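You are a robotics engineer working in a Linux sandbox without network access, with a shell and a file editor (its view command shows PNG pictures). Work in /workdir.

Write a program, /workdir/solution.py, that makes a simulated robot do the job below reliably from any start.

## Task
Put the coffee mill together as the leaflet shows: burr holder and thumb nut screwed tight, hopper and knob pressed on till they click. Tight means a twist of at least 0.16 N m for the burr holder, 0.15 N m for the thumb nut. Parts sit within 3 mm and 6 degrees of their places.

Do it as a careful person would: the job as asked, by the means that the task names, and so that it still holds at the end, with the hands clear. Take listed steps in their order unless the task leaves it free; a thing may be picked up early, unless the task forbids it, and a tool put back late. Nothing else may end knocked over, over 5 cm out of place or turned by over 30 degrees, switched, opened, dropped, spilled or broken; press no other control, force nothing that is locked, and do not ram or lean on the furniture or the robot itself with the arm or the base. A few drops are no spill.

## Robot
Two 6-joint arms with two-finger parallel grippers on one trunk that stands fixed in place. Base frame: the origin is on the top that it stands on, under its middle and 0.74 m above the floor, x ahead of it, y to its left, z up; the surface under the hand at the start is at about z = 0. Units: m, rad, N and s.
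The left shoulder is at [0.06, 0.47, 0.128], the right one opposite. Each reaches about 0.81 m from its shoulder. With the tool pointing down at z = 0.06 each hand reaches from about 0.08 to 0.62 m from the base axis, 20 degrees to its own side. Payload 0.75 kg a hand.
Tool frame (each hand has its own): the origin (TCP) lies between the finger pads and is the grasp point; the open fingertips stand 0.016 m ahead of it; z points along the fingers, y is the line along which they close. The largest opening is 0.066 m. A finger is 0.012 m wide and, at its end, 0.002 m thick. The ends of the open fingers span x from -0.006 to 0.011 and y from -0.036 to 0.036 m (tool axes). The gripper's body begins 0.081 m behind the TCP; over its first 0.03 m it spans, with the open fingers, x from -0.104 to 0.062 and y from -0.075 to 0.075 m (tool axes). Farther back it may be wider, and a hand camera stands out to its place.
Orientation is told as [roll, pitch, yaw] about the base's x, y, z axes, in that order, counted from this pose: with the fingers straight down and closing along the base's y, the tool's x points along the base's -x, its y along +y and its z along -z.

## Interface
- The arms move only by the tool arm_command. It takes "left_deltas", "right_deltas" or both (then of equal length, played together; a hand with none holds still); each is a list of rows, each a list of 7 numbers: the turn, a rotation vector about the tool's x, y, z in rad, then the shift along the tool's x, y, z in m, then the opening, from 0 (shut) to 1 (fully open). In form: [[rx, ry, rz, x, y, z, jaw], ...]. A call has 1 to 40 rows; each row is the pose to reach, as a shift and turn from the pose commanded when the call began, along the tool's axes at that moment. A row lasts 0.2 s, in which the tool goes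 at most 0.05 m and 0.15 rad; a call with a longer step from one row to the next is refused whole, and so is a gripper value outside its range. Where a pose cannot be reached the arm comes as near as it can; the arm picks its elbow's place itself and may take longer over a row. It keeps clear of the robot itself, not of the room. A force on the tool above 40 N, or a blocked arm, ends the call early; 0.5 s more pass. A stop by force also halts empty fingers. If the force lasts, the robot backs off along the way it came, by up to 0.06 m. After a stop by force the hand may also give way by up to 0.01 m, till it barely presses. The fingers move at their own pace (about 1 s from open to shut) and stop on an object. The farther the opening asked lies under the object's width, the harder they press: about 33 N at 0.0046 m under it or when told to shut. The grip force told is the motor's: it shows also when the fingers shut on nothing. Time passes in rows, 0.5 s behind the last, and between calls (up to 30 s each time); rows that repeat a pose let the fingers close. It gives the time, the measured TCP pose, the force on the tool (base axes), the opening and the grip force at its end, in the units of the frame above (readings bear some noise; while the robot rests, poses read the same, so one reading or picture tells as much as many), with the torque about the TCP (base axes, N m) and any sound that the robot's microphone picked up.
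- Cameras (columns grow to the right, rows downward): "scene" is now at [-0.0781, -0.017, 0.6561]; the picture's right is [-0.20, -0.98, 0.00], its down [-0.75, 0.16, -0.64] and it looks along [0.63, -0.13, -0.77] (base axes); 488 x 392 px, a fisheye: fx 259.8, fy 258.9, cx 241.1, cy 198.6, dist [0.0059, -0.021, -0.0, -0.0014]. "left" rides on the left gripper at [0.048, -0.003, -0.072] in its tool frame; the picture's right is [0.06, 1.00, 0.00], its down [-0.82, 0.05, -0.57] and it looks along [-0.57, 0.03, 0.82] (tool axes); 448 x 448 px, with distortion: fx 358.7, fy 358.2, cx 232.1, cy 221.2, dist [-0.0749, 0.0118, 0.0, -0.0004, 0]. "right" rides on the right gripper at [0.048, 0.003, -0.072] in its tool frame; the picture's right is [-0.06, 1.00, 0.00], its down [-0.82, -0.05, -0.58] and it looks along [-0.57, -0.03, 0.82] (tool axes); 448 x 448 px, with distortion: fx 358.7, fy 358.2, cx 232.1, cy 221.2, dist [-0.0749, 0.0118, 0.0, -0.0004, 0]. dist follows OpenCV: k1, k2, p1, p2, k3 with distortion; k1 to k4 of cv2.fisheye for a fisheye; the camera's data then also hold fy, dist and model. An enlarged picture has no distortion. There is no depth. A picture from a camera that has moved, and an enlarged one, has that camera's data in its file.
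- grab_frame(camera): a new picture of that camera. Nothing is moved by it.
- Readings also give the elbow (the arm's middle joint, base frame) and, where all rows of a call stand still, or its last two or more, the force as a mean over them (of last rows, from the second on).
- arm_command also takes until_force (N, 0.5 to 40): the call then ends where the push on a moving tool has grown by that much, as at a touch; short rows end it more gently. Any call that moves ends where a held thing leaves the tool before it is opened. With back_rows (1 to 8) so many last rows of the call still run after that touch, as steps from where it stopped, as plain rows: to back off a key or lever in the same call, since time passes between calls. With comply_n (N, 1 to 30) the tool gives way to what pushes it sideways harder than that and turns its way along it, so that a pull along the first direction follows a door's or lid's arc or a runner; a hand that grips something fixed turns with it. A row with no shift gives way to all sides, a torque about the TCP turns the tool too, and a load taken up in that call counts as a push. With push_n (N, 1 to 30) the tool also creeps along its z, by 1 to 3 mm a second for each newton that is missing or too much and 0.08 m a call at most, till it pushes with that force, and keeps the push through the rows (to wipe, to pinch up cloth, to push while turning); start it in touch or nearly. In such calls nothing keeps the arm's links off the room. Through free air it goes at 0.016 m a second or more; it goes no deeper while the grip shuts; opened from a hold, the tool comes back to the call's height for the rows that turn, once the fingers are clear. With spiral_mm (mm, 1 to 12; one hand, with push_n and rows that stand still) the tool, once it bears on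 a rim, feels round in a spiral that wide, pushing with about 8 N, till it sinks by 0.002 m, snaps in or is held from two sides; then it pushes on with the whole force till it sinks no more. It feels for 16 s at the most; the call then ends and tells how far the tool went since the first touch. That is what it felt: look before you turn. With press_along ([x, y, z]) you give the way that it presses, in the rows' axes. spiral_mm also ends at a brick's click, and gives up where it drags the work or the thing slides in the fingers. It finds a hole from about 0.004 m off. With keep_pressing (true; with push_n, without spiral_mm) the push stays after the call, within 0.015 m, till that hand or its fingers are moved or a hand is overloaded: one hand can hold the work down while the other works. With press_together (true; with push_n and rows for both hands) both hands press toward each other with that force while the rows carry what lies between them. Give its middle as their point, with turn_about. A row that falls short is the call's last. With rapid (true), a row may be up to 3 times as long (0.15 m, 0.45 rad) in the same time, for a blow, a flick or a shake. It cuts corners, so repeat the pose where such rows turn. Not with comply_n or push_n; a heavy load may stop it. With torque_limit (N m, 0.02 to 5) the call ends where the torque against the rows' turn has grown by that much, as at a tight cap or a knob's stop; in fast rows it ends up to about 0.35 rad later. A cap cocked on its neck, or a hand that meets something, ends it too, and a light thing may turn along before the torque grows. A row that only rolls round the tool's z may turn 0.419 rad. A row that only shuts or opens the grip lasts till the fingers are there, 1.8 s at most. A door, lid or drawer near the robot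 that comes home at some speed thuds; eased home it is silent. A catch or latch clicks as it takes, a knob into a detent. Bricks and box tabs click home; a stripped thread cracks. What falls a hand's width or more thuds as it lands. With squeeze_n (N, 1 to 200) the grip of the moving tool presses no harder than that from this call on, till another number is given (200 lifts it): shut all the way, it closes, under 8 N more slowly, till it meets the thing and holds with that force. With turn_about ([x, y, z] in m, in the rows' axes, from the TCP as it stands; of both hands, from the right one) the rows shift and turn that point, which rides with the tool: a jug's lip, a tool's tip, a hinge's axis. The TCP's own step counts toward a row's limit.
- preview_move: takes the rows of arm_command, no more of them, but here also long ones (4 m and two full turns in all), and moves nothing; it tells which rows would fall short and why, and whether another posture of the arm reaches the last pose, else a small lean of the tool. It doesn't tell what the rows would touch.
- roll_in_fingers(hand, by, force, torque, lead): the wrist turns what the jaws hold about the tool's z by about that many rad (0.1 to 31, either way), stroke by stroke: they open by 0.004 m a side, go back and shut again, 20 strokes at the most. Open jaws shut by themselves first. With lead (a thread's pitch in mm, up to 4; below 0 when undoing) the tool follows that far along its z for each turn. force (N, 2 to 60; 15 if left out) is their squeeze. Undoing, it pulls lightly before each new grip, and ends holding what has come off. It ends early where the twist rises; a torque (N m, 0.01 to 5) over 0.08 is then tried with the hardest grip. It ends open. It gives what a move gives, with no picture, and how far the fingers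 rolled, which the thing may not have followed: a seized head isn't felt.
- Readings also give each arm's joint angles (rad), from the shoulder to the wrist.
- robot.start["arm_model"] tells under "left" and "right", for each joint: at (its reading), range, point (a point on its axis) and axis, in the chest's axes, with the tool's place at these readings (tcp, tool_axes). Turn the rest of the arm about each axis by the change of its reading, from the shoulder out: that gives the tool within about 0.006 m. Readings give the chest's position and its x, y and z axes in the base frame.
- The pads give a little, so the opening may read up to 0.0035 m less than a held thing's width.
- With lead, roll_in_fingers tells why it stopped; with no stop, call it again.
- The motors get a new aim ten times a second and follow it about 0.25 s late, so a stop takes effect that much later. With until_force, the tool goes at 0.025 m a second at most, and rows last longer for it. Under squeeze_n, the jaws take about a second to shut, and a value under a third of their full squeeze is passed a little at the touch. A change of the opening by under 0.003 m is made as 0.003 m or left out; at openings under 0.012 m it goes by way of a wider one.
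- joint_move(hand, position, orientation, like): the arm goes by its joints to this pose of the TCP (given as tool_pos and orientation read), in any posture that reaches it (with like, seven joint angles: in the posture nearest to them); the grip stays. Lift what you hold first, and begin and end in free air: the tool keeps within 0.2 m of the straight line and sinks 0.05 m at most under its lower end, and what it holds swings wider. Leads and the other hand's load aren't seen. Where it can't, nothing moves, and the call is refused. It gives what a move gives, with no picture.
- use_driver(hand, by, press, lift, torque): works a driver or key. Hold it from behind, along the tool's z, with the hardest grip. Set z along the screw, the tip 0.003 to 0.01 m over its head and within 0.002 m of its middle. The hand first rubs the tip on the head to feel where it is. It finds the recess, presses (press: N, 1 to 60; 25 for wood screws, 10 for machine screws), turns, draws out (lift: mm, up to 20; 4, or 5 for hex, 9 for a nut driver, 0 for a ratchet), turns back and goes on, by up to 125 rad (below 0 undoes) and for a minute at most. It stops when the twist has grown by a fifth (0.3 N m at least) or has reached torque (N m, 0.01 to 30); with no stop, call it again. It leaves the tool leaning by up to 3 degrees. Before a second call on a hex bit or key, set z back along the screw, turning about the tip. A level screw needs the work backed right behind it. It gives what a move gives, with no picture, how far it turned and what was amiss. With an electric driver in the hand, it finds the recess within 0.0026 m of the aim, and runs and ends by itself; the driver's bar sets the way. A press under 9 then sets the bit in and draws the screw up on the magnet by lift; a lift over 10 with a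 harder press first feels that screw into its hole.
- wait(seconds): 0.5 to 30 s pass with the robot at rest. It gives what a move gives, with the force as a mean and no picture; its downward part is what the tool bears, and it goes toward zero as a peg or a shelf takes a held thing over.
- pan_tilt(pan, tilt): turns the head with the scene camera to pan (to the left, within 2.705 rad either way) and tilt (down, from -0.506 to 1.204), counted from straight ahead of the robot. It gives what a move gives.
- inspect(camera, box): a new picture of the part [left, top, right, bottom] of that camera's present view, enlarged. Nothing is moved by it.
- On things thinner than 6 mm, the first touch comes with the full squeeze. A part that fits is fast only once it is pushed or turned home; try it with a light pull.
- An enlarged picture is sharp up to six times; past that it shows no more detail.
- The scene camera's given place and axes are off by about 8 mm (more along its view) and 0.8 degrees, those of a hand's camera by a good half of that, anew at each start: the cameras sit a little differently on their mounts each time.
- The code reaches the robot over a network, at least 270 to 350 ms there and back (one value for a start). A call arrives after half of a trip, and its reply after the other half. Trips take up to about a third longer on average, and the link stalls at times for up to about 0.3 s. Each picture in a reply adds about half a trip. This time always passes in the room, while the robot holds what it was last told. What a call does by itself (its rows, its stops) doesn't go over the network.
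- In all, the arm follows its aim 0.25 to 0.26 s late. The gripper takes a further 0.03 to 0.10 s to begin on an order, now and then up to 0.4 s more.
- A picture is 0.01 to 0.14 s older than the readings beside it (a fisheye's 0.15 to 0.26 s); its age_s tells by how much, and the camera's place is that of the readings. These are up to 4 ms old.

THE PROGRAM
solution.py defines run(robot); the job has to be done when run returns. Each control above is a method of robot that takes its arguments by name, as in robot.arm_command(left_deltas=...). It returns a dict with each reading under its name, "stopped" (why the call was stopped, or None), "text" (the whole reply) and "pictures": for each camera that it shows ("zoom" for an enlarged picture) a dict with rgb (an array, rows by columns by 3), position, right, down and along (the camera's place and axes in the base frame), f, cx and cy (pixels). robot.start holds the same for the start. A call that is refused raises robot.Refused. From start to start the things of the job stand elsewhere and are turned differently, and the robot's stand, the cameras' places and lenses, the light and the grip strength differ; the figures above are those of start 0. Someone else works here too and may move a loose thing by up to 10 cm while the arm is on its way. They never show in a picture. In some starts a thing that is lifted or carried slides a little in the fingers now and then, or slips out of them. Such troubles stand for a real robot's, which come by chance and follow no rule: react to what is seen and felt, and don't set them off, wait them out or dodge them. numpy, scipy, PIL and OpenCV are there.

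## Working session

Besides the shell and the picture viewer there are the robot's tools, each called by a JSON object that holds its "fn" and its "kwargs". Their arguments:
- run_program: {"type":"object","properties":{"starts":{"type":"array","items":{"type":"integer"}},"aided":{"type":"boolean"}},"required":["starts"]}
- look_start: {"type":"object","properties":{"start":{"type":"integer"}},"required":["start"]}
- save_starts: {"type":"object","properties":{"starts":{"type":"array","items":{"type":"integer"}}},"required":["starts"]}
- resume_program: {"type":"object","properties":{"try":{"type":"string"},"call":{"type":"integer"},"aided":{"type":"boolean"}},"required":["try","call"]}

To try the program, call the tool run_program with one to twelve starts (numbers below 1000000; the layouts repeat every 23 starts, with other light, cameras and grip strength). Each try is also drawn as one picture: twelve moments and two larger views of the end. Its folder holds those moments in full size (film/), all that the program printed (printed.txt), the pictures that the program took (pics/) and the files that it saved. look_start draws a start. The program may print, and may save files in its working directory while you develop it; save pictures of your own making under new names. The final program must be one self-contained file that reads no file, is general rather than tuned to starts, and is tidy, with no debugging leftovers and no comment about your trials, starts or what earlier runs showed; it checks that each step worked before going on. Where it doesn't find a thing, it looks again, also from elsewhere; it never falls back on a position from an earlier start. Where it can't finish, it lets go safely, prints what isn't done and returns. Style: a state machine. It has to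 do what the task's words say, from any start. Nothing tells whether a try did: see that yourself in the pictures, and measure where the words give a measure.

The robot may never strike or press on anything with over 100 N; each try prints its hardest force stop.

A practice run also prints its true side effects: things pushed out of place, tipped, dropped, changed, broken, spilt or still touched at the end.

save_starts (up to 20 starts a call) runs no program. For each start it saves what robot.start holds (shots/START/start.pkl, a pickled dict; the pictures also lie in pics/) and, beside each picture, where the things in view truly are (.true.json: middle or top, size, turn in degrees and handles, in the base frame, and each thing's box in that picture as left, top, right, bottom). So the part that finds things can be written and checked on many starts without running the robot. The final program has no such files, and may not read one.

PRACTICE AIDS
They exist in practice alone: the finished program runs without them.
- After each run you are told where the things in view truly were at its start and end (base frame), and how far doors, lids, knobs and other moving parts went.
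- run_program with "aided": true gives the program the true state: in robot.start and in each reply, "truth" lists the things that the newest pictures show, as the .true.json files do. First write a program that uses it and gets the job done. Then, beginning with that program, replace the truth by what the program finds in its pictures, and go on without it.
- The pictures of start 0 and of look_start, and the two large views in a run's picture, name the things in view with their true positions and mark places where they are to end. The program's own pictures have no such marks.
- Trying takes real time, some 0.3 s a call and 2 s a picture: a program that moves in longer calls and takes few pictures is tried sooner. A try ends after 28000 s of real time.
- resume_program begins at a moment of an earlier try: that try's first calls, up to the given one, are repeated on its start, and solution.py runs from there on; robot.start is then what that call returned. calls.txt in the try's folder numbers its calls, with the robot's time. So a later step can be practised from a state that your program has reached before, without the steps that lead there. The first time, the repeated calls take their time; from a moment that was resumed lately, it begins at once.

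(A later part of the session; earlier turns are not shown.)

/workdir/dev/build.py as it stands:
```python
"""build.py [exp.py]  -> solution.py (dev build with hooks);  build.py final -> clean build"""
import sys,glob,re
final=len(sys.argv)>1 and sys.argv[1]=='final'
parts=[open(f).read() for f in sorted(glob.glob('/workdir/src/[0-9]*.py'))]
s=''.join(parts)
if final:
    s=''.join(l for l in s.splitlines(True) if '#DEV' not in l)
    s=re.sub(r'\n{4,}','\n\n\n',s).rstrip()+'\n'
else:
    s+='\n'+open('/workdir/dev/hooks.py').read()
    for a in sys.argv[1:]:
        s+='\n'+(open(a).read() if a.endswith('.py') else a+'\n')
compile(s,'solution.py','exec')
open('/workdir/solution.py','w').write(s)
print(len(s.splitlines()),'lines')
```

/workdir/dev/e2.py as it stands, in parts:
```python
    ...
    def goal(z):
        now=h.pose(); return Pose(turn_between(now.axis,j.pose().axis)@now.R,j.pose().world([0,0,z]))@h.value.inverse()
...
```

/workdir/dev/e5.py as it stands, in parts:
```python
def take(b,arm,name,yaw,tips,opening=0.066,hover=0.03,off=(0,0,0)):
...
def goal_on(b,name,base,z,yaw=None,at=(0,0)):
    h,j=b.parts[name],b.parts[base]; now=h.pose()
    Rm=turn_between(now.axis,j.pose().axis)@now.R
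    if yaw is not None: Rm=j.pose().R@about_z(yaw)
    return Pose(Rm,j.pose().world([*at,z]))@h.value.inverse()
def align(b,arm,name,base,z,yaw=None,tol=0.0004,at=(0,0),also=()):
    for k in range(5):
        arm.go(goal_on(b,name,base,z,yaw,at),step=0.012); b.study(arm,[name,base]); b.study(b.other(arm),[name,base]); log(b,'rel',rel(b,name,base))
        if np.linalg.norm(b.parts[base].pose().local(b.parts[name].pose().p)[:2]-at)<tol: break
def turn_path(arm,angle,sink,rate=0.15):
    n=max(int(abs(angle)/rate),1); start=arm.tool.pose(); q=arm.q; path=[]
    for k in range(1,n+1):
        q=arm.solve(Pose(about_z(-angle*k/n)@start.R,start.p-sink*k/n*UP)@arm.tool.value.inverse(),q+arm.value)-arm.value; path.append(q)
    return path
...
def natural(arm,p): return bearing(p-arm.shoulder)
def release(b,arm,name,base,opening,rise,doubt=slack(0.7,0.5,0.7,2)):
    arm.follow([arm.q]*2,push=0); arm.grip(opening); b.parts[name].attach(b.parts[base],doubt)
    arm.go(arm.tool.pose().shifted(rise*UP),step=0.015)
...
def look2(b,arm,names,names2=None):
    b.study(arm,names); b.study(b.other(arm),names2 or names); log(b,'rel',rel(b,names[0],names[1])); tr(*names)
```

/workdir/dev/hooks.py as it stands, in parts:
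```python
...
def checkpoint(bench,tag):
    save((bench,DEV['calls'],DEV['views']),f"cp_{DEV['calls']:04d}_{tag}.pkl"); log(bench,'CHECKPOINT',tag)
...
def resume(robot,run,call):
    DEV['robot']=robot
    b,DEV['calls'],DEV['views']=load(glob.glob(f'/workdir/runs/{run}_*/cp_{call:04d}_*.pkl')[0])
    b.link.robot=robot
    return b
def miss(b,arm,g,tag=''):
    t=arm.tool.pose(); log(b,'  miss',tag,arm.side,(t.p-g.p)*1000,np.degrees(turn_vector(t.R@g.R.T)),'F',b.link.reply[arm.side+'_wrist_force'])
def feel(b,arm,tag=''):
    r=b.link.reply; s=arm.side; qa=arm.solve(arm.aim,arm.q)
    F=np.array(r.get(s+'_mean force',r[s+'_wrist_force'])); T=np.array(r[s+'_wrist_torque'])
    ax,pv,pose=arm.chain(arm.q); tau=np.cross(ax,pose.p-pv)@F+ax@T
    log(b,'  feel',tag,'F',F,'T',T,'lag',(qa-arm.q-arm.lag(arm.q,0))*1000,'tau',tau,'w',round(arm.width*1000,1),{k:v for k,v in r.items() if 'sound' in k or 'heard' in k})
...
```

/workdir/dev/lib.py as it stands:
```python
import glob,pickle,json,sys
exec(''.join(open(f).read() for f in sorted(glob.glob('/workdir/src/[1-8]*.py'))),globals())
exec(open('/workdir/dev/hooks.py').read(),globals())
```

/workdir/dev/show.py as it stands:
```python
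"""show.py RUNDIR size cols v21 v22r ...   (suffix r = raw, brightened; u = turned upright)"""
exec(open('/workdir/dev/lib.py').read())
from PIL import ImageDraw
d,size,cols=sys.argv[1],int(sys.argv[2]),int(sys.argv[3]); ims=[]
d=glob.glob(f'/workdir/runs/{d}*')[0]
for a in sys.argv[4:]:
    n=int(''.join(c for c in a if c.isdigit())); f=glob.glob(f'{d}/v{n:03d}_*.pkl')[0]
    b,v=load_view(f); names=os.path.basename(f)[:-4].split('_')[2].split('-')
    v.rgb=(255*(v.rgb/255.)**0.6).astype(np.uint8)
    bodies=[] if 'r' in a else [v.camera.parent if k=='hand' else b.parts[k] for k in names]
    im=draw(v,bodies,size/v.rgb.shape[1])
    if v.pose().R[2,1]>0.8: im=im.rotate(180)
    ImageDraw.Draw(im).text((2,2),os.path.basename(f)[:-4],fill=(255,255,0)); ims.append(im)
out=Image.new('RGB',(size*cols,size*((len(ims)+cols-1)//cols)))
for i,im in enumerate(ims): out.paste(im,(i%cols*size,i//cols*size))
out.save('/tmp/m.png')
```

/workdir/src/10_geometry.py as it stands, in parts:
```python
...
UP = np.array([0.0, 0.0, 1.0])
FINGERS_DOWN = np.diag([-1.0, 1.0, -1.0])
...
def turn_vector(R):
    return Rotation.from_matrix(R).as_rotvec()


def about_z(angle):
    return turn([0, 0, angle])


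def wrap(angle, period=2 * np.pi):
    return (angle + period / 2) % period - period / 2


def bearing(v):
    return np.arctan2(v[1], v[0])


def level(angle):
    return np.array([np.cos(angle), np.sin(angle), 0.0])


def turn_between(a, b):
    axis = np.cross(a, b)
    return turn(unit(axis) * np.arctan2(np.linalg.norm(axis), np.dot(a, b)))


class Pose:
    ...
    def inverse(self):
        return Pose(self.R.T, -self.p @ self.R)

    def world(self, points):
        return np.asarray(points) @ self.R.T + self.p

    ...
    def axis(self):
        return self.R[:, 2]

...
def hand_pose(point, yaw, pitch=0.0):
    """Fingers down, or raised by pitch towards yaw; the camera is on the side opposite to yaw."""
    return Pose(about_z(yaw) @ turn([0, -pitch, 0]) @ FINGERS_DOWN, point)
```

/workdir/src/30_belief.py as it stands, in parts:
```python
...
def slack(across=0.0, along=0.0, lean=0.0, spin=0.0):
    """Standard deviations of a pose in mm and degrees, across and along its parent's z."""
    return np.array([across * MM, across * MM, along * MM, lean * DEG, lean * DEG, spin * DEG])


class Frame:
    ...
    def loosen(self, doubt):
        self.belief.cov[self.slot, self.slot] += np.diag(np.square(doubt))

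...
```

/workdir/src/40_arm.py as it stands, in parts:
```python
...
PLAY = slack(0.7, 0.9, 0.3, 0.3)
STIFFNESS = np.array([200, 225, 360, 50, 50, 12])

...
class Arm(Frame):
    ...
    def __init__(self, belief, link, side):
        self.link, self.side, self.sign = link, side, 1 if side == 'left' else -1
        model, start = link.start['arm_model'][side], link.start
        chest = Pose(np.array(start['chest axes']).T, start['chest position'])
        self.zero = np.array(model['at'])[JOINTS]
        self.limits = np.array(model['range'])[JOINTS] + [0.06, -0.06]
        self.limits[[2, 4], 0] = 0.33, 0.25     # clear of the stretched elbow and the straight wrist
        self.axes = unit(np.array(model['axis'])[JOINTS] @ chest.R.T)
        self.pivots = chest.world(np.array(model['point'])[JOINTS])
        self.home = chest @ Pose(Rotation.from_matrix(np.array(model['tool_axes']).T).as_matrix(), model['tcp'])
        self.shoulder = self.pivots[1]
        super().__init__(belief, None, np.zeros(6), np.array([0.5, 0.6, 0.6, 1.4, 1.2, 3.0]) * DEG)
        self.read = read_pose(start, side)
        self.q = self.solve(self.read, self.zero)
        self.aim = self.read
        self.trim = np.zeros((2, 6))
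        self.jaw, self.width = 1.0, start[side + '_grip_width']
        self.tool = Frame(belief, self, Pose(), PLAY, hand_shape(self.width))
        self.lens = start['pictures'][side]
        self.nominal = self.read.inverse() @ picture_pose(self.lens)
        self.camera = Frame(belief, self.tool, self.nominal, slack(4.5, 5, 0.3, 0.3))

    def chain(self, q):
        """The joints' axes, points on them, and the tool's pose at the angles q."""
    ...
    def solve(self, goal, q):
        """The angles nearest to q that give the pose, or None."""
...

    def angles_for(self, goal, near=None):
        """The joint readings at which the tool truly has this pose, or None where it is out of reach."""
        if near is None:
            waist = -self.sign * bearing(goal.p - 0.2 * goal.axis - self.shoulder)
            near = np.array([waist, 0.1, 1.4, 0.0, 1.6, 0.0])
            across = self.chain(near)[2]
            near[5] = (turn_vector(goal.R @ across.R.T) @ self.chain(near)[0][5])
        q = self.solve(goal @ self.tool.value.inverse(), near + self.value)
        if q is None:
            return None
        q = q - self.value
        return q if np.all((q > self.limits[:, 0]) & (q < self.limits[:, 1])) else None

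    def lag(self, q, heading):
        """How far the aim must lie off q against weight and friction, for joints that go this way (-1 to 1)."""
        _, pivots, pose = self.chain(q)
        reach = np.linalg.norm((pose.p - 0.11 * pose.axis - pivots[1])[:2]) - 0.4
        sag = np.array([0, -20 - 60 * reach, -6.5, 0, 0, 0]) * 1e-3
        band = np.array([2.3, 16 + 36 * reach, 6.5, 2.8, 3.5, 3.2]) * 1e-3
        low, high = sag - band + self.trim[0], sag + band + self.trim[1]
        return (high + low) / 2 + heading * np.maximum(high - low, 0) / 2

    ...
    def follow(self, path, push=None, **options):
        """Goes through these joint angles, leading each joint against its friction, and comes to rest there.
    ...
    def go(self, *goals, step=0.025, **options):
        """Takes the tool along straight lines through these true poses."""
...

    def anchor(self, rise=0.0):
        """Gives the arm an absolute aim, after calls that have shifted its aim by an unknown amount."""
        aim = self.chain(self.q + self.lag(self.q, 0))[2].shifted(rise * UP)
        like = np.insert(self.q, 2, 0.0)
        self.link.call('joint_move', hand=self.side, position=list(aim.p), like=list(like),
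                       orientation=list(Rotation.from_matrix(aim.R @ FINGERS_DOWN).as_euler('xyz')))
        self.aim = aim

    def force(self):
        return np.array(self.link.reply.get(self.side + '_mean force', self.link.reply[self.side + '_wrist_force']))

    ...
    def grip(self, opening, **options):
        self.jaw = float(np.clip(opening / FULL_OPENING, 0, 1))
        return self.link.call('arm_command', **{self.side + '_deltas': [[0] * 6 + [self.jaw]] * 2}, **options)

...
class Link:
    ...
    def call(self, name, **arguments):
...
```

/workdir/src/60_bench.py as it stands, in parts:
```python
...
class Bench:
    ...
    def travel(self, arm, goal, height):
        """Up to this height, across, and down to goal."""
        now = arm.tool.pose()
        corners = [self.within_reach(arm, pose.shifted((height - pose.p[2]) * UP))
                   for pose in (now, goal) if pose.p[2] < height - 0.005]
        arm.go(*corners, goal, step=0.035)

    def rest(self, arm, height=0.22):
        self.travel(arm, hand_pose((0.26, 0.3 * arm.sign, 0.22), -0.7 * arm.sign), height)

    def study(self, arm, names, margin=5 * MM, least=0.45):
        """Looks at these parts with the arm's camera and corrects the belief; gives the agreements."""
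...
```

```bash
cd /workdir && dev/p 019 '^$' 160 | sed 's/\] \[[-0-9].*//' | head -45
```

```text
[247 473.3] v115_r_hopper [0.86
[252 483.2] feel 5 F [0.65 4.85 7.05] T [-0.06 0.02 -0.02] lag [ 0.36 17.16 6.55 -1.5 -1.2 0.47] tau [ 0.14 -3.31 -3.18 0.08 -0.94 0.02] w 52.1 {}
 [161.4, 4.8, 142.0] lean [0.0, -0.1] yaw -180.0
[253 485.3] feel 15 F [ 0.18 1.84 14.35] T [0.3 0.02 0. ] lag [ 0.96 40.22 12.48 -2.16 2.69 1.14] tau [ 0.09 -7.29 -5.05 0.13 -0.72 0. ] w 52.1 {}
 [161.4, 4.4, 141.7] lean [-0.1, -0.1] yaw -180.0
[254 487.5] feel 18 F [ 0.09 -0.75 13.97] T [ 0.29 -0.04 0.02] lag [ 0.12 45.19 18.19 -0.87 -0.43 0.15] tau [-0.1 -7.14 -4.36 -0.02 -0.2 -0.02] w 52.1 {}
 [161.3, 4.1, 141.6] lean [-0.1, -0.2] yaw -180.0
[255 489.6] feel 21 F [-0.24 0.14 16.72] T [ 0.32 -0.05 -0.01] lag [ 0.04 52.54 19.28 -0.49 2.35 0.05] tau [ 0.12 -8.5 -5.4 0.09 -0.4 0.01] w 52.1 {}
 [161.3, 4.0, 141.5] lean [-0.1, -0.2] yaw -180.0
[256 491.6] feel 24 F [ 0.86 2.06 21.84] T [0.43 0. 0. ] lag [ 0.03 58.39 20.2 -1.03 6.8 -0.9 ] tau [ -0.21 -11.08 -7.53 0.03 -0.95 -0. ] w 52.1 {'heard': 'snap
heard: snap [161.3, 4.4, 140.6] lean [-0.1, -0.1] yaw 180.0
[257 494.0] feel 27 F [ 1.42 4.63 31.06] T [ 0.37 -0.04 0.02] lag [-0.16 65.73 24.5 -0.67 2.77 -0.16] tau [ -0.21 -15.51 -10.88 -0.02 -1.46 -0.02] w 52.1 {}
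 [161.2, 4.3, 140.6] lean [-0.1, -0.1] yaw 180.0
[258 496.1] feel 30 F [ 0.86 3.52 32.01] T [0.25 0.05 0.03] lag [ 0.8 71.39 28.1 -2.7 2.32 0.98] tau [ -0.04 -15.85 -10.75 0.12 -1.09 -0.03] w 52.1 {}
 [161.2, 4.3, 140.5] lean [-0.3, -0.1] yaw 180.0
[259 498.1] feel 33 F [ 1.46 5.75 37.53] T [-0.11 0.1 0.01] lag [-0.76 79.04 28.77 0.88 4.2 -0.93] tau [ -0.13 -18.16 -12.59 0.06 -1.21 -0.01] w 52.1 {}
 [161.2, 4.2, 140.4] lean [-0.1, -0.1] yaw 180.0
[262 502.1] v116_r_hopper-spindle [0.83, 0.69
[263 502.1] v117_l_hopper-holder-spindle [0.82, 0.57, 0.77
[263 502.1] rel [-0.5, -0.0, -1.4] lean [0.0, 0.0] yaw 7.6
 truth {'hopper': ([0.161, 0.005, 0.102], 53.0, 0, [0.077, 0.127]), 'spindle': ([0.162, 0.005, 0.118], 43.0, 0, [0.076, 0.159])}
[263 502.1] CHECKPOINT hopper_on
[265 509.9] v118_r_crank [0.87
[267 512.9] v119_r_crank [0.83
[268 515.3] miss right [ 0.33 -0.19 -0. 
[269 517.0] width 0.0179
[270 517.0] v120_r_crank [0.84
want 221.60911526945227
[274 533.9] v121_r_crank-spindle [0.81, 0.71
[275 533.9] v122_l_crank [0.66
[275 533.9] CHECKPOINT crank_held
[277 537.5] v123_l_spindle-hopper [0.71, 0.79
[279 541.4] v124_r_crank-spindle [0.82, 0.55
[280 541.4] v125_l_crank-spindle [0.63, 0.77
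[280 541.4] rel [-0.9, -0.2, 84.2] lean [0.2, 0.2] yaw 180.0
[282 544.6] v126_r_crank-spindle [0.87, 0.57
[283 544.6] v127_l_crank-spindle [0.65, 0.74
[283 544.6] rel [0.1, 0.4, 85.7] lean [-0.0, -0.1] yaw 179.9
[285 547.9] v128_r_crank-spindle [0.91, 0.7
[286 547.9] v129_l_crank-spindle [0.63, 0.8
[286 547.9] rel [0.0, 0.3, 84.3] lean [-0.0, -0.1] yaw -179.8
[288 552.3] v130_r_crank-spindle [0.85, 0.58
[289 552.3] v131_l_crank-spindle [0.66, 0.77
[289 552.3] rel [0.4, 0.5, 73.0] lean [-0.1, -0.1] yaw 179.9
 truth {'crank': ([0.131, -0.021, 0.165], -138.0, 0, [0.151, 0.178]), 'spindle': ([0.162, 0.005, 0.118], 43.0, 0, [0.076, 0.159])}
```

```bash
cd /workdir && grep heard runs/019_start2/replies.txt; python3 dev/show.py 019 400 3 122r 128r 129r 132 133 133r
```

```text
heard: snap
```

View /tmp/m.png

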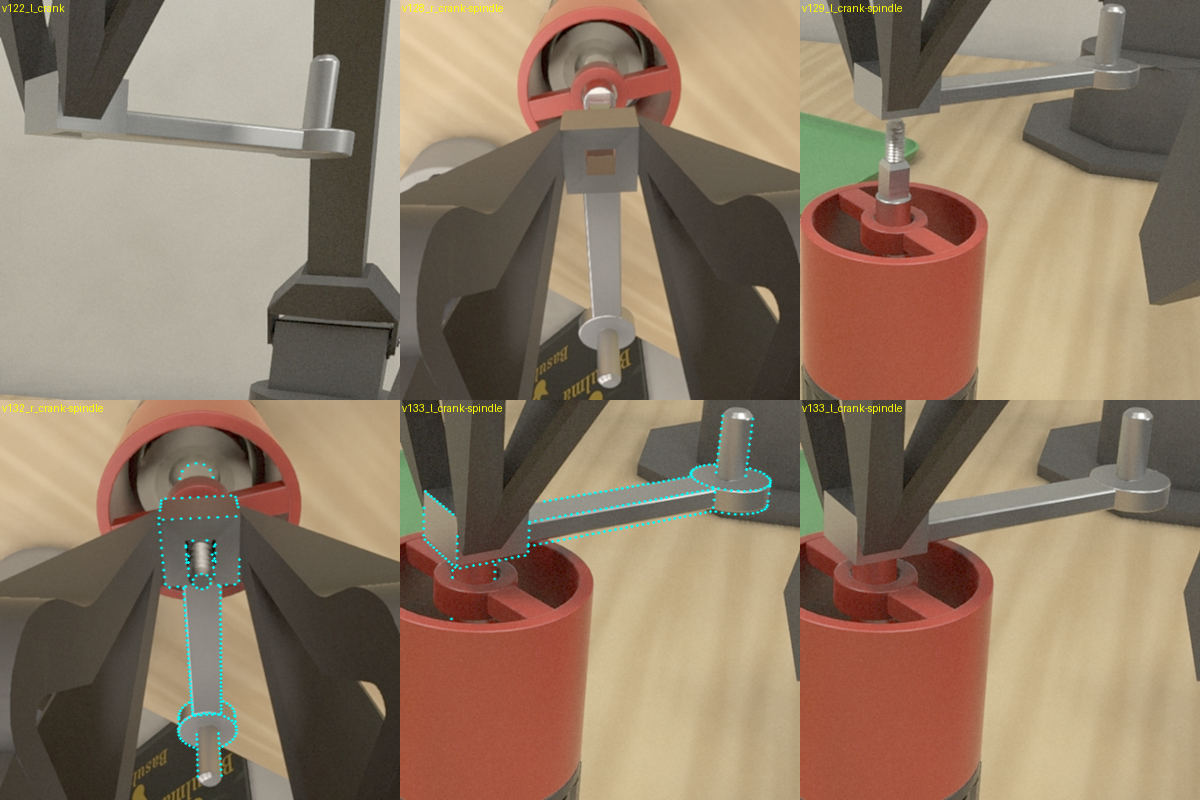

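```bash
cd /workdir && python3 - <<'E'
s=open('src/40_arm.py').read()
s=s.replace('''        self.limits[[2, 4], 0] = 0.33, 0.25     # clear of the stretched elbow and the straight wrist
''','''        self.limits[2, 0] = STRETCHED_ELBOW
''')
s=s.replace("STIFFNESS =","STRETCHED_ELBOW, STRAIGHT_WRIST = 0.33, 0.25\nSTIFFNESS =")
old=s[s.index("    def angles_for"):s.index("    def lag(")]
new='''    def angles_for(self, goal, near=None):
        """The joint readings at which the tool truly has this pose, or None where it is out of reach.

        The wrist bends down for a tool that points down, and up for a level one.
        """
        bend = 1 if goal.axis[2] < -0.4 else -1
        if near is None:
            waist = -self.sign * bearing(goal.p - 0.2 * goal.axis - self.shoulder)
            near = np.array([waist, 0.1, 1.4, 0, 1.6, 0] if bend > 0 else [waist, -0.2, 2.6, 0, -0.85, 0])
            axes, _, pose = self.chain(near)
            swung = turn_between(pose.axis, goal.axis) @ pose.R
            near[5] = turn_vector(goal.R @ swung.T) @ goal.axis * (axes[5] @ pose.axis)
        q = self.solve(goal @ self.tool.value.inverse(), near + self.value)
        if q is None:
            return None
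        q = q - self.value
        fits = np.all((q > self.limits[:, 0]) & (q < self.limits[:, 1])) and bend * q[4] > STRAIGHT_WRIST
        return q if fits else None

'''
s=s.replace(old,new)
old=s[s.index("    def anchor("):s.index("    def force(")]
new='''    def swing(self, q):
        """Goes by the joints to these angles. This also ties the aim to a known pose."""
        aim = self.chain(q + self.lag(q, 0))[2]
        self.link.call('joint_move', hand=self.side, position=list(aim.p), like=list(np.insert(q, 2, 0.0)),
                       orientation=list(Rotation.from_matrix(aim.R @ FINGERS_DOWN).as_euler('xyz')))
        self.aim = aim

    def anchor(self):
        self.swing(self.q)

'''
s=s.replace(old,new)
open('src/40_arm.py','w').write(s)
E
cat >> dev/e5.py <<'E'
def level_pose(point,yaw,roll):
    return hand_pose(point,yaw,np.pi/2)@Pose(about_z(roll))
E
cat > dev/e11.py <<'E'
def run(robot):
    b=resume(robot,'019',293); L,R=b.arms; P=b.parts; h,j,s,g,hp,c,n=[P[k] for k in('holder','jar','spindle','ring','hopper','crank','nut')]
    for a in b.arms: a.limits[4,0]=-1.77
    W=s.pose().p*[1,1,0]; out=bearing(R.shoulder-W); d=wrap(out-c.pose().yaw)
    R.follow(turn_path(R,-d,0,0.1),push=0); s.value=Pose(s.value.R@about_z(d),s.value.p); s.loosen(slack(0.3,0,0.3,2))
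    release(b,R,'crank','spindle',0.04,0.05); look2(b,R,['crank','spindle'])
    b.rest(L)
    R.go(hand_pose(W+0.1*level(out)+[0,0,0.25],out+np.pi),hand_pose(W+0.2*level(out)+[0,0,0.25],out+np.pi))
    cam=level_pose(W,out+np.pi,np.pi/2).R[:,0]; roll=np.pi/2 if cam@level(out+np.pi/2)>0 else -np.pi/2
    pin=c.pose().world([0.0796,0,0.016])
    def lv(back,side=0,up=0): return level_pose(pin+level(out)*back+level(out+np.pi/2)*side+up*UP,out+np.pi,roll)
    q=R.angles_for(lv(0.06,0,0.08)); print(q); R.jaw=1; R.swing(q); R.go(lv(0.05,-0.01)); miss(b,R,lv(0.05,-0.01))
    b.study(R,['crank','spindle','hopper']); print(R.q)
    checkpoint(b,'level')
    take(b,L,'nut',natural(L,n.pose().p),0.003,0.045)
    b.travel(L,hand_pose(W+[0,0,0.22],natural(L,W)+1.5),0.22); n.loosen(slack(1,1,1,3)); b.study(L,['nut','crank']); b.study(R,['nut'])
    align(b,L,'nut','spindle',0.084)
    checkpoint(b,'nut_above')
    L.go(goal_on(b,'nut','spindle',0.074),step=0.003,push=0); L.follow([L.q]*3,push=3); feel(b,L)
    n.loosen(slack(0.3,0.5,0.5,1)); s.loosen(slack(0.5,0,0.3,3)); look2(b,L,['nut','spindle','crank'])
    R.grip(0.003); R.go(lv(0.010,-0.014)); b.study(R,['crank','nut'])
    checkpoint(b,'nut_down')
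    for k in range(4):
        L.follow(turn_path(L,1.0,0.0004),push=3); feel(b,L); n.loosen(slack(0.3,0.5,0.5,1)); s.loosen(slack(0.5,0,0.3,5)); look2(b,L,['nut','crank'])
    checkpoint(b,'nut_turned')
E
python3 dev/build.py dev/e5.py dev/e11.py
```

```text
968 lines
```

{"fn": "resume_program", "kwargs": {"try": "019_start2", "call": 293, "aided": true}}

```text
start 2: the program crashed; ended at 568 s after 4 calls; force stops 0; side effects: none; picture: runs/020_start2/film.png
truly, at the start (base frame, m): coffee mill jar middle [0.295, -0.132, 0.036], turned 67.0 degrees; mill spindle middle [0.403, -0.272, 0.045], turned 73.0 degrees; ring burr middle [0.372, 0.181, 0.015], turned 142.0 degrees; mill crank middle [0.305, -0.294, 0.017], turned -103.0 degrees; burr holder middle [0.323, 0.071, 0.019], turned 112.0 degrees; mill hopper middle [0.373, -0.357, 0.029], turned 73.0 degrees; thumb nut middle [0.407, 0.102, 0.013], turned 112.0 degrees; crank knob middle [0.286, 0.153, 0.021], turned 112.0 degrees; dish tray middle [0.346, 0.125, 0.006], turned -68.0 degrees; dish tray middle [0.345, -0.306, 0.006], turned -107.0 degrees; leaflet middle [0.592, -0.2, 0.133], turned -86.0 degrees
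truly, at the end (base frame, m): coffee mill jar middle [0.161, 0.005, 0.036], turned 65.0 degrees; mill spindle middle [0.162, 0.004, 0.118], turned 70.0 degrees; ring burr middle [0.161, 0.005, 0.087], turned -142.0 degrees; mill crank middle [0.148, -0.036, 0.143], turned -110.0 degrees; burr holder middle [0.161, 0.005, 0.074], turned 37.0 degrees; mill hopper middle [0.161, 0.005, 0.102], turned 53.0 degrees; thumb nut middle [0.407, 0.102, 0.013], turned 112.0 degrees; crank knob middle [0.286, 0.153, 0.021], turned 112.0 degrees; dish tray middle [0.346, 0.125, 0.006], turned -68.0 degrees; dish tray middle [0.345, -0.306, 0.006], turned -107.0 degrees
Traceback (most recent call last):
  File "solution.py", line 949, in run
    release(b,R,'crank','spindle',0.04,0.05); look2(b,R,['crank','spindle'])
    ~~~~~~~^^^^^^^^^^^^^^^^^^^^^^^^^^^^^^^^^
  File "solution.py", line 936, in release
    arm.go(arm.tool.pose().shifted(rise*UP),step=0.015)
    ~~~~~~^^^^^^^^^^^^^^^^^^^^^^^^^^^^^^^^^^^^^^^^^^^^^
  File "solution.py", line 670, in go
    path += self.line(start, q, goal, step, self.angles_for(goal))
            ~~~~~~~~~^^^^^^^^^^^^^^^^^^^^^^^^^^^^^^^^^^^^^^^^^^^^^
  File "solution.py", line 651, in line
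    raise Trouble(f'the {self.side} hand cannot reach {np.round(goal.p, 3)}')
<run_path>.Trouble: the right hand cannot reach [0.16 0.01 0.2 ]
```

```bash
cd /workdir && dev/p 020 '^$' 160 | sed 's/\] \[[-0-9].*//' | head -45
```

```text
Traceback (most recent call last):
 File "solution.py", line 949, in run
 release(b,R,'crank','spindle',0.04,0.05); look2(b,R,['crank','spindle'])
 ~~~~~~~^^^^^^^^^^^^^^^^^^^^^^^^^^^^^^^^^
 File "solution.py", line 936, in release
 arm.go(arm.tool.pose().shifted(rise*UP),step=0.015)
 ~~~~~~^^^^^^^^^^^^^^^^^^^^^^^^^^^^^^^^^^^^^^^^^^^^^
 File "solution.py", line 670, in go
 path += self.line(start, q, goal, step, self.angles_for(goal))
 ~~~~~~~~~^^^^^^^^^^^^^^^^^^^^^^^^^^^^^^^^^^^^^^^^^^^^^
 File "solution.py", line 651, in line
 raise Trouble(f'the {self.side} hand cannot reach {np.round(goal.p, 3)}')
<run_path>.Trouble: the right hand cannot reach [0.16 0.01 0.2 ]
```

```bash
cd /workdir; ls; wc -l src/* dev/*.py
```

```text
dev
pics
runs
shots
solution.py
src
start0
   91 src/10_geometry.py
  126 src/20_shapes.py
  262 src/30_belief.py
  259 src/40_arm.py
   79 src/60_bench.py
   12 dev/base0.py
   15 dev/build.py
   33 dev/cal1.py
   37 dev/cal2.py
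   65 dev/dims.py
   41 dev/e1.py
   23 dev/e10.py
   25 dev/e11.py
   14 dev/e2.py
   10 dev/e3.py
   22 dev/e4.py
   36 dev/e5.py
   16 dev/e6.py
   18 dev/e7.py
   17 dev/e8.py
   29 dev/e9.py
   30 dev/fing.py
   63 dev/fing2.py
   15 dev/fit1.py
   87 dev/hooks.py
   37 dev/lag.py
    3 dev/lib.py
   11 dev/mont.py
   10 dev/shapes.py
   16 dev/show.py
   20 dev/t_ekf.py
  209 dev/vision.py
 1731 total
```

```bash
cd /workdir; cat src/10_geometry.py src/20_shapes.py
```

```text
import cv2
import numpy as np
from scipy.spatial import ConvexHull
from scipy.spatial.transform import Rotation

MM = 1e-3
DEG = np.pi / 180
UP = np.array([0.0, 0.0, 1.0])
FINGERS_DOWN = np.diag([-1.0, 1.0, -1.0])


class Trouble(Exception):
    """A step did not work out."""


# ---------------------------------------------------------------- geometry

def unit(v):
    v = np.asarray(v, float)
    return v / np.maximum(np.linalg.norm(v, axis=-1, keepdims=True), 1e-12)


def turn(vector):
    return Rotation.from_rotvec(np.asarray(vector, float)).as_matrix()


def turn_vector(R):
    return Rotation.from_matrix(R).as_rotvec()


def about_z(angle):
    return turn([0, 0, angle])


def wrap(angle, period=2 * np.pi):
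    return (angle + period / 2) % period - period / 2


def bearing(v):
    return np.arctan2(v[1], v[0])


def level(angle):
    return np.array([np.cos(angle), np.sin(angle), 0.0])


def turn_between(a, b):
    axis = np.cross(a, b)
    return turn(unit(axis) * np.arctan2(np.linalg.norm(axis), np.dot(a, b)))


class Pose:
    def __init__(self, R=np.eye(3), p=(0, 0, 0)):
        self.R, self.p = np.array(R, float), np.array(p, float)

    def __matmul__(self, other):
        return Pose(self.R @ other.R, self.world(other.p))

    def inverse(self):
        return Pose(self.R.T, -self.p @ self.R)

    def world(self, points):
        return np.asarray(points) @ self.R.T + self.p

    def local(self, points):
        return (np.asarray(points) - self.p) @ self.R

    def shifted(self, by):
        return Pose(self.R, self.p + by)

    def towards(self, other, share):
        return Pose(turn(share * turn_vector(other.R @ self.R.T)) @ self.R, self.p + share * (other.p - self.p))

    @property
    def axis(self):
        return self.R[:, 2]

    @property
    def yaw(self):
        return bearing(self.R[:, 0])

    @property
    def lean(self):
        return np.arccos(np.clip(self.R[2, 2], -1, 1))


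def hand_pose(point, yaw, pitch=0.0):
    """Fingers down, or raised by pitch towards yaw; the camera is on the side opposite to yaw."""
    return Pose(about_z(yaw) @ turn([0, -pitch, 0]) @ FINGERS_DOWN, point)


# ------------------------------------------------- shapes (given in mm)

class Shape:
    """The edges of a thing and the solids that hide edges, with z up from its foot."""

    def __init__(self):
        self.rings, self.cones, self.lines, self.faces, self.hulls = [], [], [], [], []

    def lathe(self, profile, edges=(), x=0.0):
        """A turned body: its profile as (radius, height), and which corners show as edges."""
        profile, at = np.array(profile, float) * MM, np.array([x * MM, 0, 0])
        self.rings += [(at, *profile[i]) for i in edges]
        for a, b in zip(profile[:-1], profile[1:]):
            self.faces.append((at, *a, *b))
            if b[1] - a[1] > 2 * MM:
                self.cones.append((at, *a, *b))
        return self

    def path(self, points):
        points = np.array(points, float) * MM
        self.lines += list(zip(points[:-1], points[1:]))
        return self

    def fourfold(self, points):
        """A path and its mirror images in x and y."""
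        for signs in ((1, 1, 1), (1, -1, 1), (-1, 1, 1), (-1, -1, 1)):
            self.path(np.multiply(points, signs))
        return self

    def hull(self, points):
        self.hulls.append(np.unique(ConvexHull(np.array(points, float) * MM).equations.round(7), axis=0))
        return self

    def box(self, xs, ys, zs, edges=True):
        self.hull([(x, y, z) for x in xs for y in ys for z in zs])
        if edges:
            corners = [(xs[0], ys[0]), (xs[1], ys[0]), (xs[1], ys[1]), (xs[0], ys[1])]
            for z in zs:
                self.path([(*c, z) for c in corners + corners[:1]])
            for c in corners:
                self.path([(*c, z) for z in zs])
        return self

    def outline(self, eye, step):
        """Points along the edges as seen from eye, and their tangents."""
        points, tangents, lines = [np.zeros((0, 3))], [np.zeros((0, 3))], list(self.lines)
        for at, r, z in self.rings:
            a = np.linspace(0, 2 * np.pi, max(10, int(2 * np.pi * r / step)), endpoint=False)
            points.append(at + np.c_[r * np.cos(a), r * np.sin(a), z + 0 * a])
            tangents.append(np.c_[-np.sin(a), np.cos(a), 0 * a])
        for at, r0, z0, r1, z1 in self.cones:
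            d = eye - at
            c = (r0 + (r1 - r0) * (d[2] - z0) / (z1 - z0)) / max(np.hypot(d[0], d[1]), 1e-9)
            if abs(c) < 0.95:
                for a in bearing(d) + np.array([-1, 1]) * np.arccos(c):
                    lines.append((at + r0 * level(a) + z0 * UP, at + r1 * level(a) + z1 * UP))
        for p, q in lines:
            n = max(1, int(np.linalg.norm(q - p) / step))
            points.append(p + np.outer((np.arange(n) + 0.5) / n, q - p))
            tangents.append(np.tile(unit(q - p), (n, 1)))
        return np.vstack(points), np.vstack(tangents)

    def hides(self, points, eye):
        """Which of the points this shape hides from eye."""
        far = np.linalg.norm(eye - points, axis=1)
        rays = (eye - points) / far[:, None]
        hidden, near, skin = np.zeros(len(points), bool), 0.5 * MM, 0.03 * MM
        with np.errstate(all='ignore'):
            for at, r0, z0, r1, z1 in self.faces:
                (x, y, z), (dx, dy, dz) = (points - at).T, rays.T
                if abs(z1 - z0) < 1e-6:
                    t = (z0 - z) / dz
                    r = np.hypot(x + t * dx, y + t * dy)
                    hidden |= (t > near) & (t < far) & (r > min(r0, r1)) & (r < max(r0, r1))
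                    continue
                slope = (r1 - r0) / (z1 - z0)
                r, dr = r0 + slope * (z - z0) - np.sign(z1 - z0) * skin, slope * dz
                a, b, c = dx * dx + dy * dy - dr * dr, x * dx + y * dy - r * dr, x * x + y * y - r * r
                root = np.sqrt(b * b - a * c)
                for t in ((-b - root) / a, (-b + root) / a):
                    hidden |= (t > near) & (t < far) & (z + t * dz > min(z0, z1)) & (z + t * dz < max(z0, z1))
            for planes in self.hulls:
                slope = rays @ planes[:, :3].T
                t = -(points @ planes[:, :3].T + planes[:, 3] + skin) / slope
                enter, leave = np.where(slope < 0, t, -np.inf).max(1), np.where(slope >= 0, t, np.inf).min(1)
                hidden |= (leave > enter) & (leave > 0) & (enter < far)
        return hidden


def hand_shape(opening):
    """The gripper in its tool frame; the edges are those that its own camera sees."""
    shape = Shape().box((-25, 25), (-75, 75), (-115, -81), edges=False)
    for side in (-1, 1):
        def at(x, y, z):
            return x, side * (opening / MM / 2 + y), z
        shape.path([at(7.91, -0.07, 16), at(-1.91, -0.07, 16), at(-23.69, 5.99, -44)])
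        shape.path([at(7.91, 2.13, 16), at(13.97, 15.01, -14)])
        shape.hull([at(x, y, 16.3) for x in (-2.2, 8.2) for y in (-0.3, 2.4)]
                   + [at(x, y, -60) for x in (-30, 24) for y in (7, 36)])
        shape.hull([at(x, y, z) for x in (-30, 32) for y in (9, 60) for z in (-81, -46)])
    return shape


SHAPES = {
    'jar': Shape().lathe([(0, 0), (30, 0), (30, 7), (29.3, 7), (29.3, 58.6), (24.5, 58.6), (24.5, 72), (21.3, 72),
                          (21.3, 58.6), (0, 58.6)], edges=(1, 2, 4, 6, 7)),
    'holder': Shape().lathe([(0, 0), (28.5, 0), (28.5, 13), (29, 13), (29, 17), (24.6, 17), (24.6, 29), (21, 29),
                             (21, 17), (15.55, 17), (15.55, 14), (10.6, 14), (10.6, 17), (2.9, 17), (2.9, 23.6),
                             (0, 23.6)], edges=(1, 4, 6, 9, 12))
    .fourfold([(24.25, 4.2, 17), (24.25, 4.2, 29), (20.65, 3.7, 29), (20.65, 3.7, 17)])
    .fourfold([(4.2, 9.9, 17), (4.2, 14.9, 17)]),
    'spindle': Shape().lathe([(0, 0), (12.5, 0), (12.5, 5.7), (11, 5.7), (5.9, 17.4), (5.25, 17.4), (5.25, 56),
                              (0, 56)], edges=(1, 2, 4, 6))
    .box((-3.45, 3.45), (-3.45, 3.45), (56, 68.4)).lathe([(2.9, 68.4), (2.9, 80), (2, 81), (0, 81)], edges=(2,)),
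    'ring': Shape().lathe([(12.5, 0), (19.5, 0), (19.5, 22), (13.5, 22), (9.2, 14.2), (12.5, 0)], edges=(1, 2, 3, 4))
    .box((19.3, 23.9), (-3.3, 3.3), (3.6, 11.5)).box((-23.9, -19.3), (-3.3, 3.3), (3.6, 11.5)),
    'hopper': Shape().lathe([(25.5, 0), (29, 0), (29, 50), (25.5, 50), (25.5, 0)], edges=(1, 2, 3))
    .lathe([(6.3, 42), (10.35, 42), (10.35, 50), (6.3, 50), (6.3, 42)], edges=(2, 3)),
    'crank': Shape().box((-9.55, 9.55), (-9.55, 9.55), (0, 12.8)).box((9.55, 70), (-5.15, 5.15), (0, 6.5))
    .path([(-3.6, -3.6, 12.8), (3.6, -3.6, 12.8), (3.6, 3.6, 12.8), (-3.6, 3.6, 12.8), (-3.6, -3.6, 12.8)])
    .lathe([(0, 0), (10.8, 0), (10.8, 6.7), (4, 6.7), (4, 25), (3, 26), (0, 26)], edges=(1, 2), x=79.6),
    'nut': Shape().lathe([(0, 0), (11.83, 0), (11.83, 14.3), (7.76, 18), (0, 18)], edges=(1, 2, 3)),
    'knob': Shape().lathe([(0, 0), (10.15, 0), (14, 20.3), (14, 28), (8.35, 33), (0, 33)], edges=(1, 2, 3, 4)),
}
```

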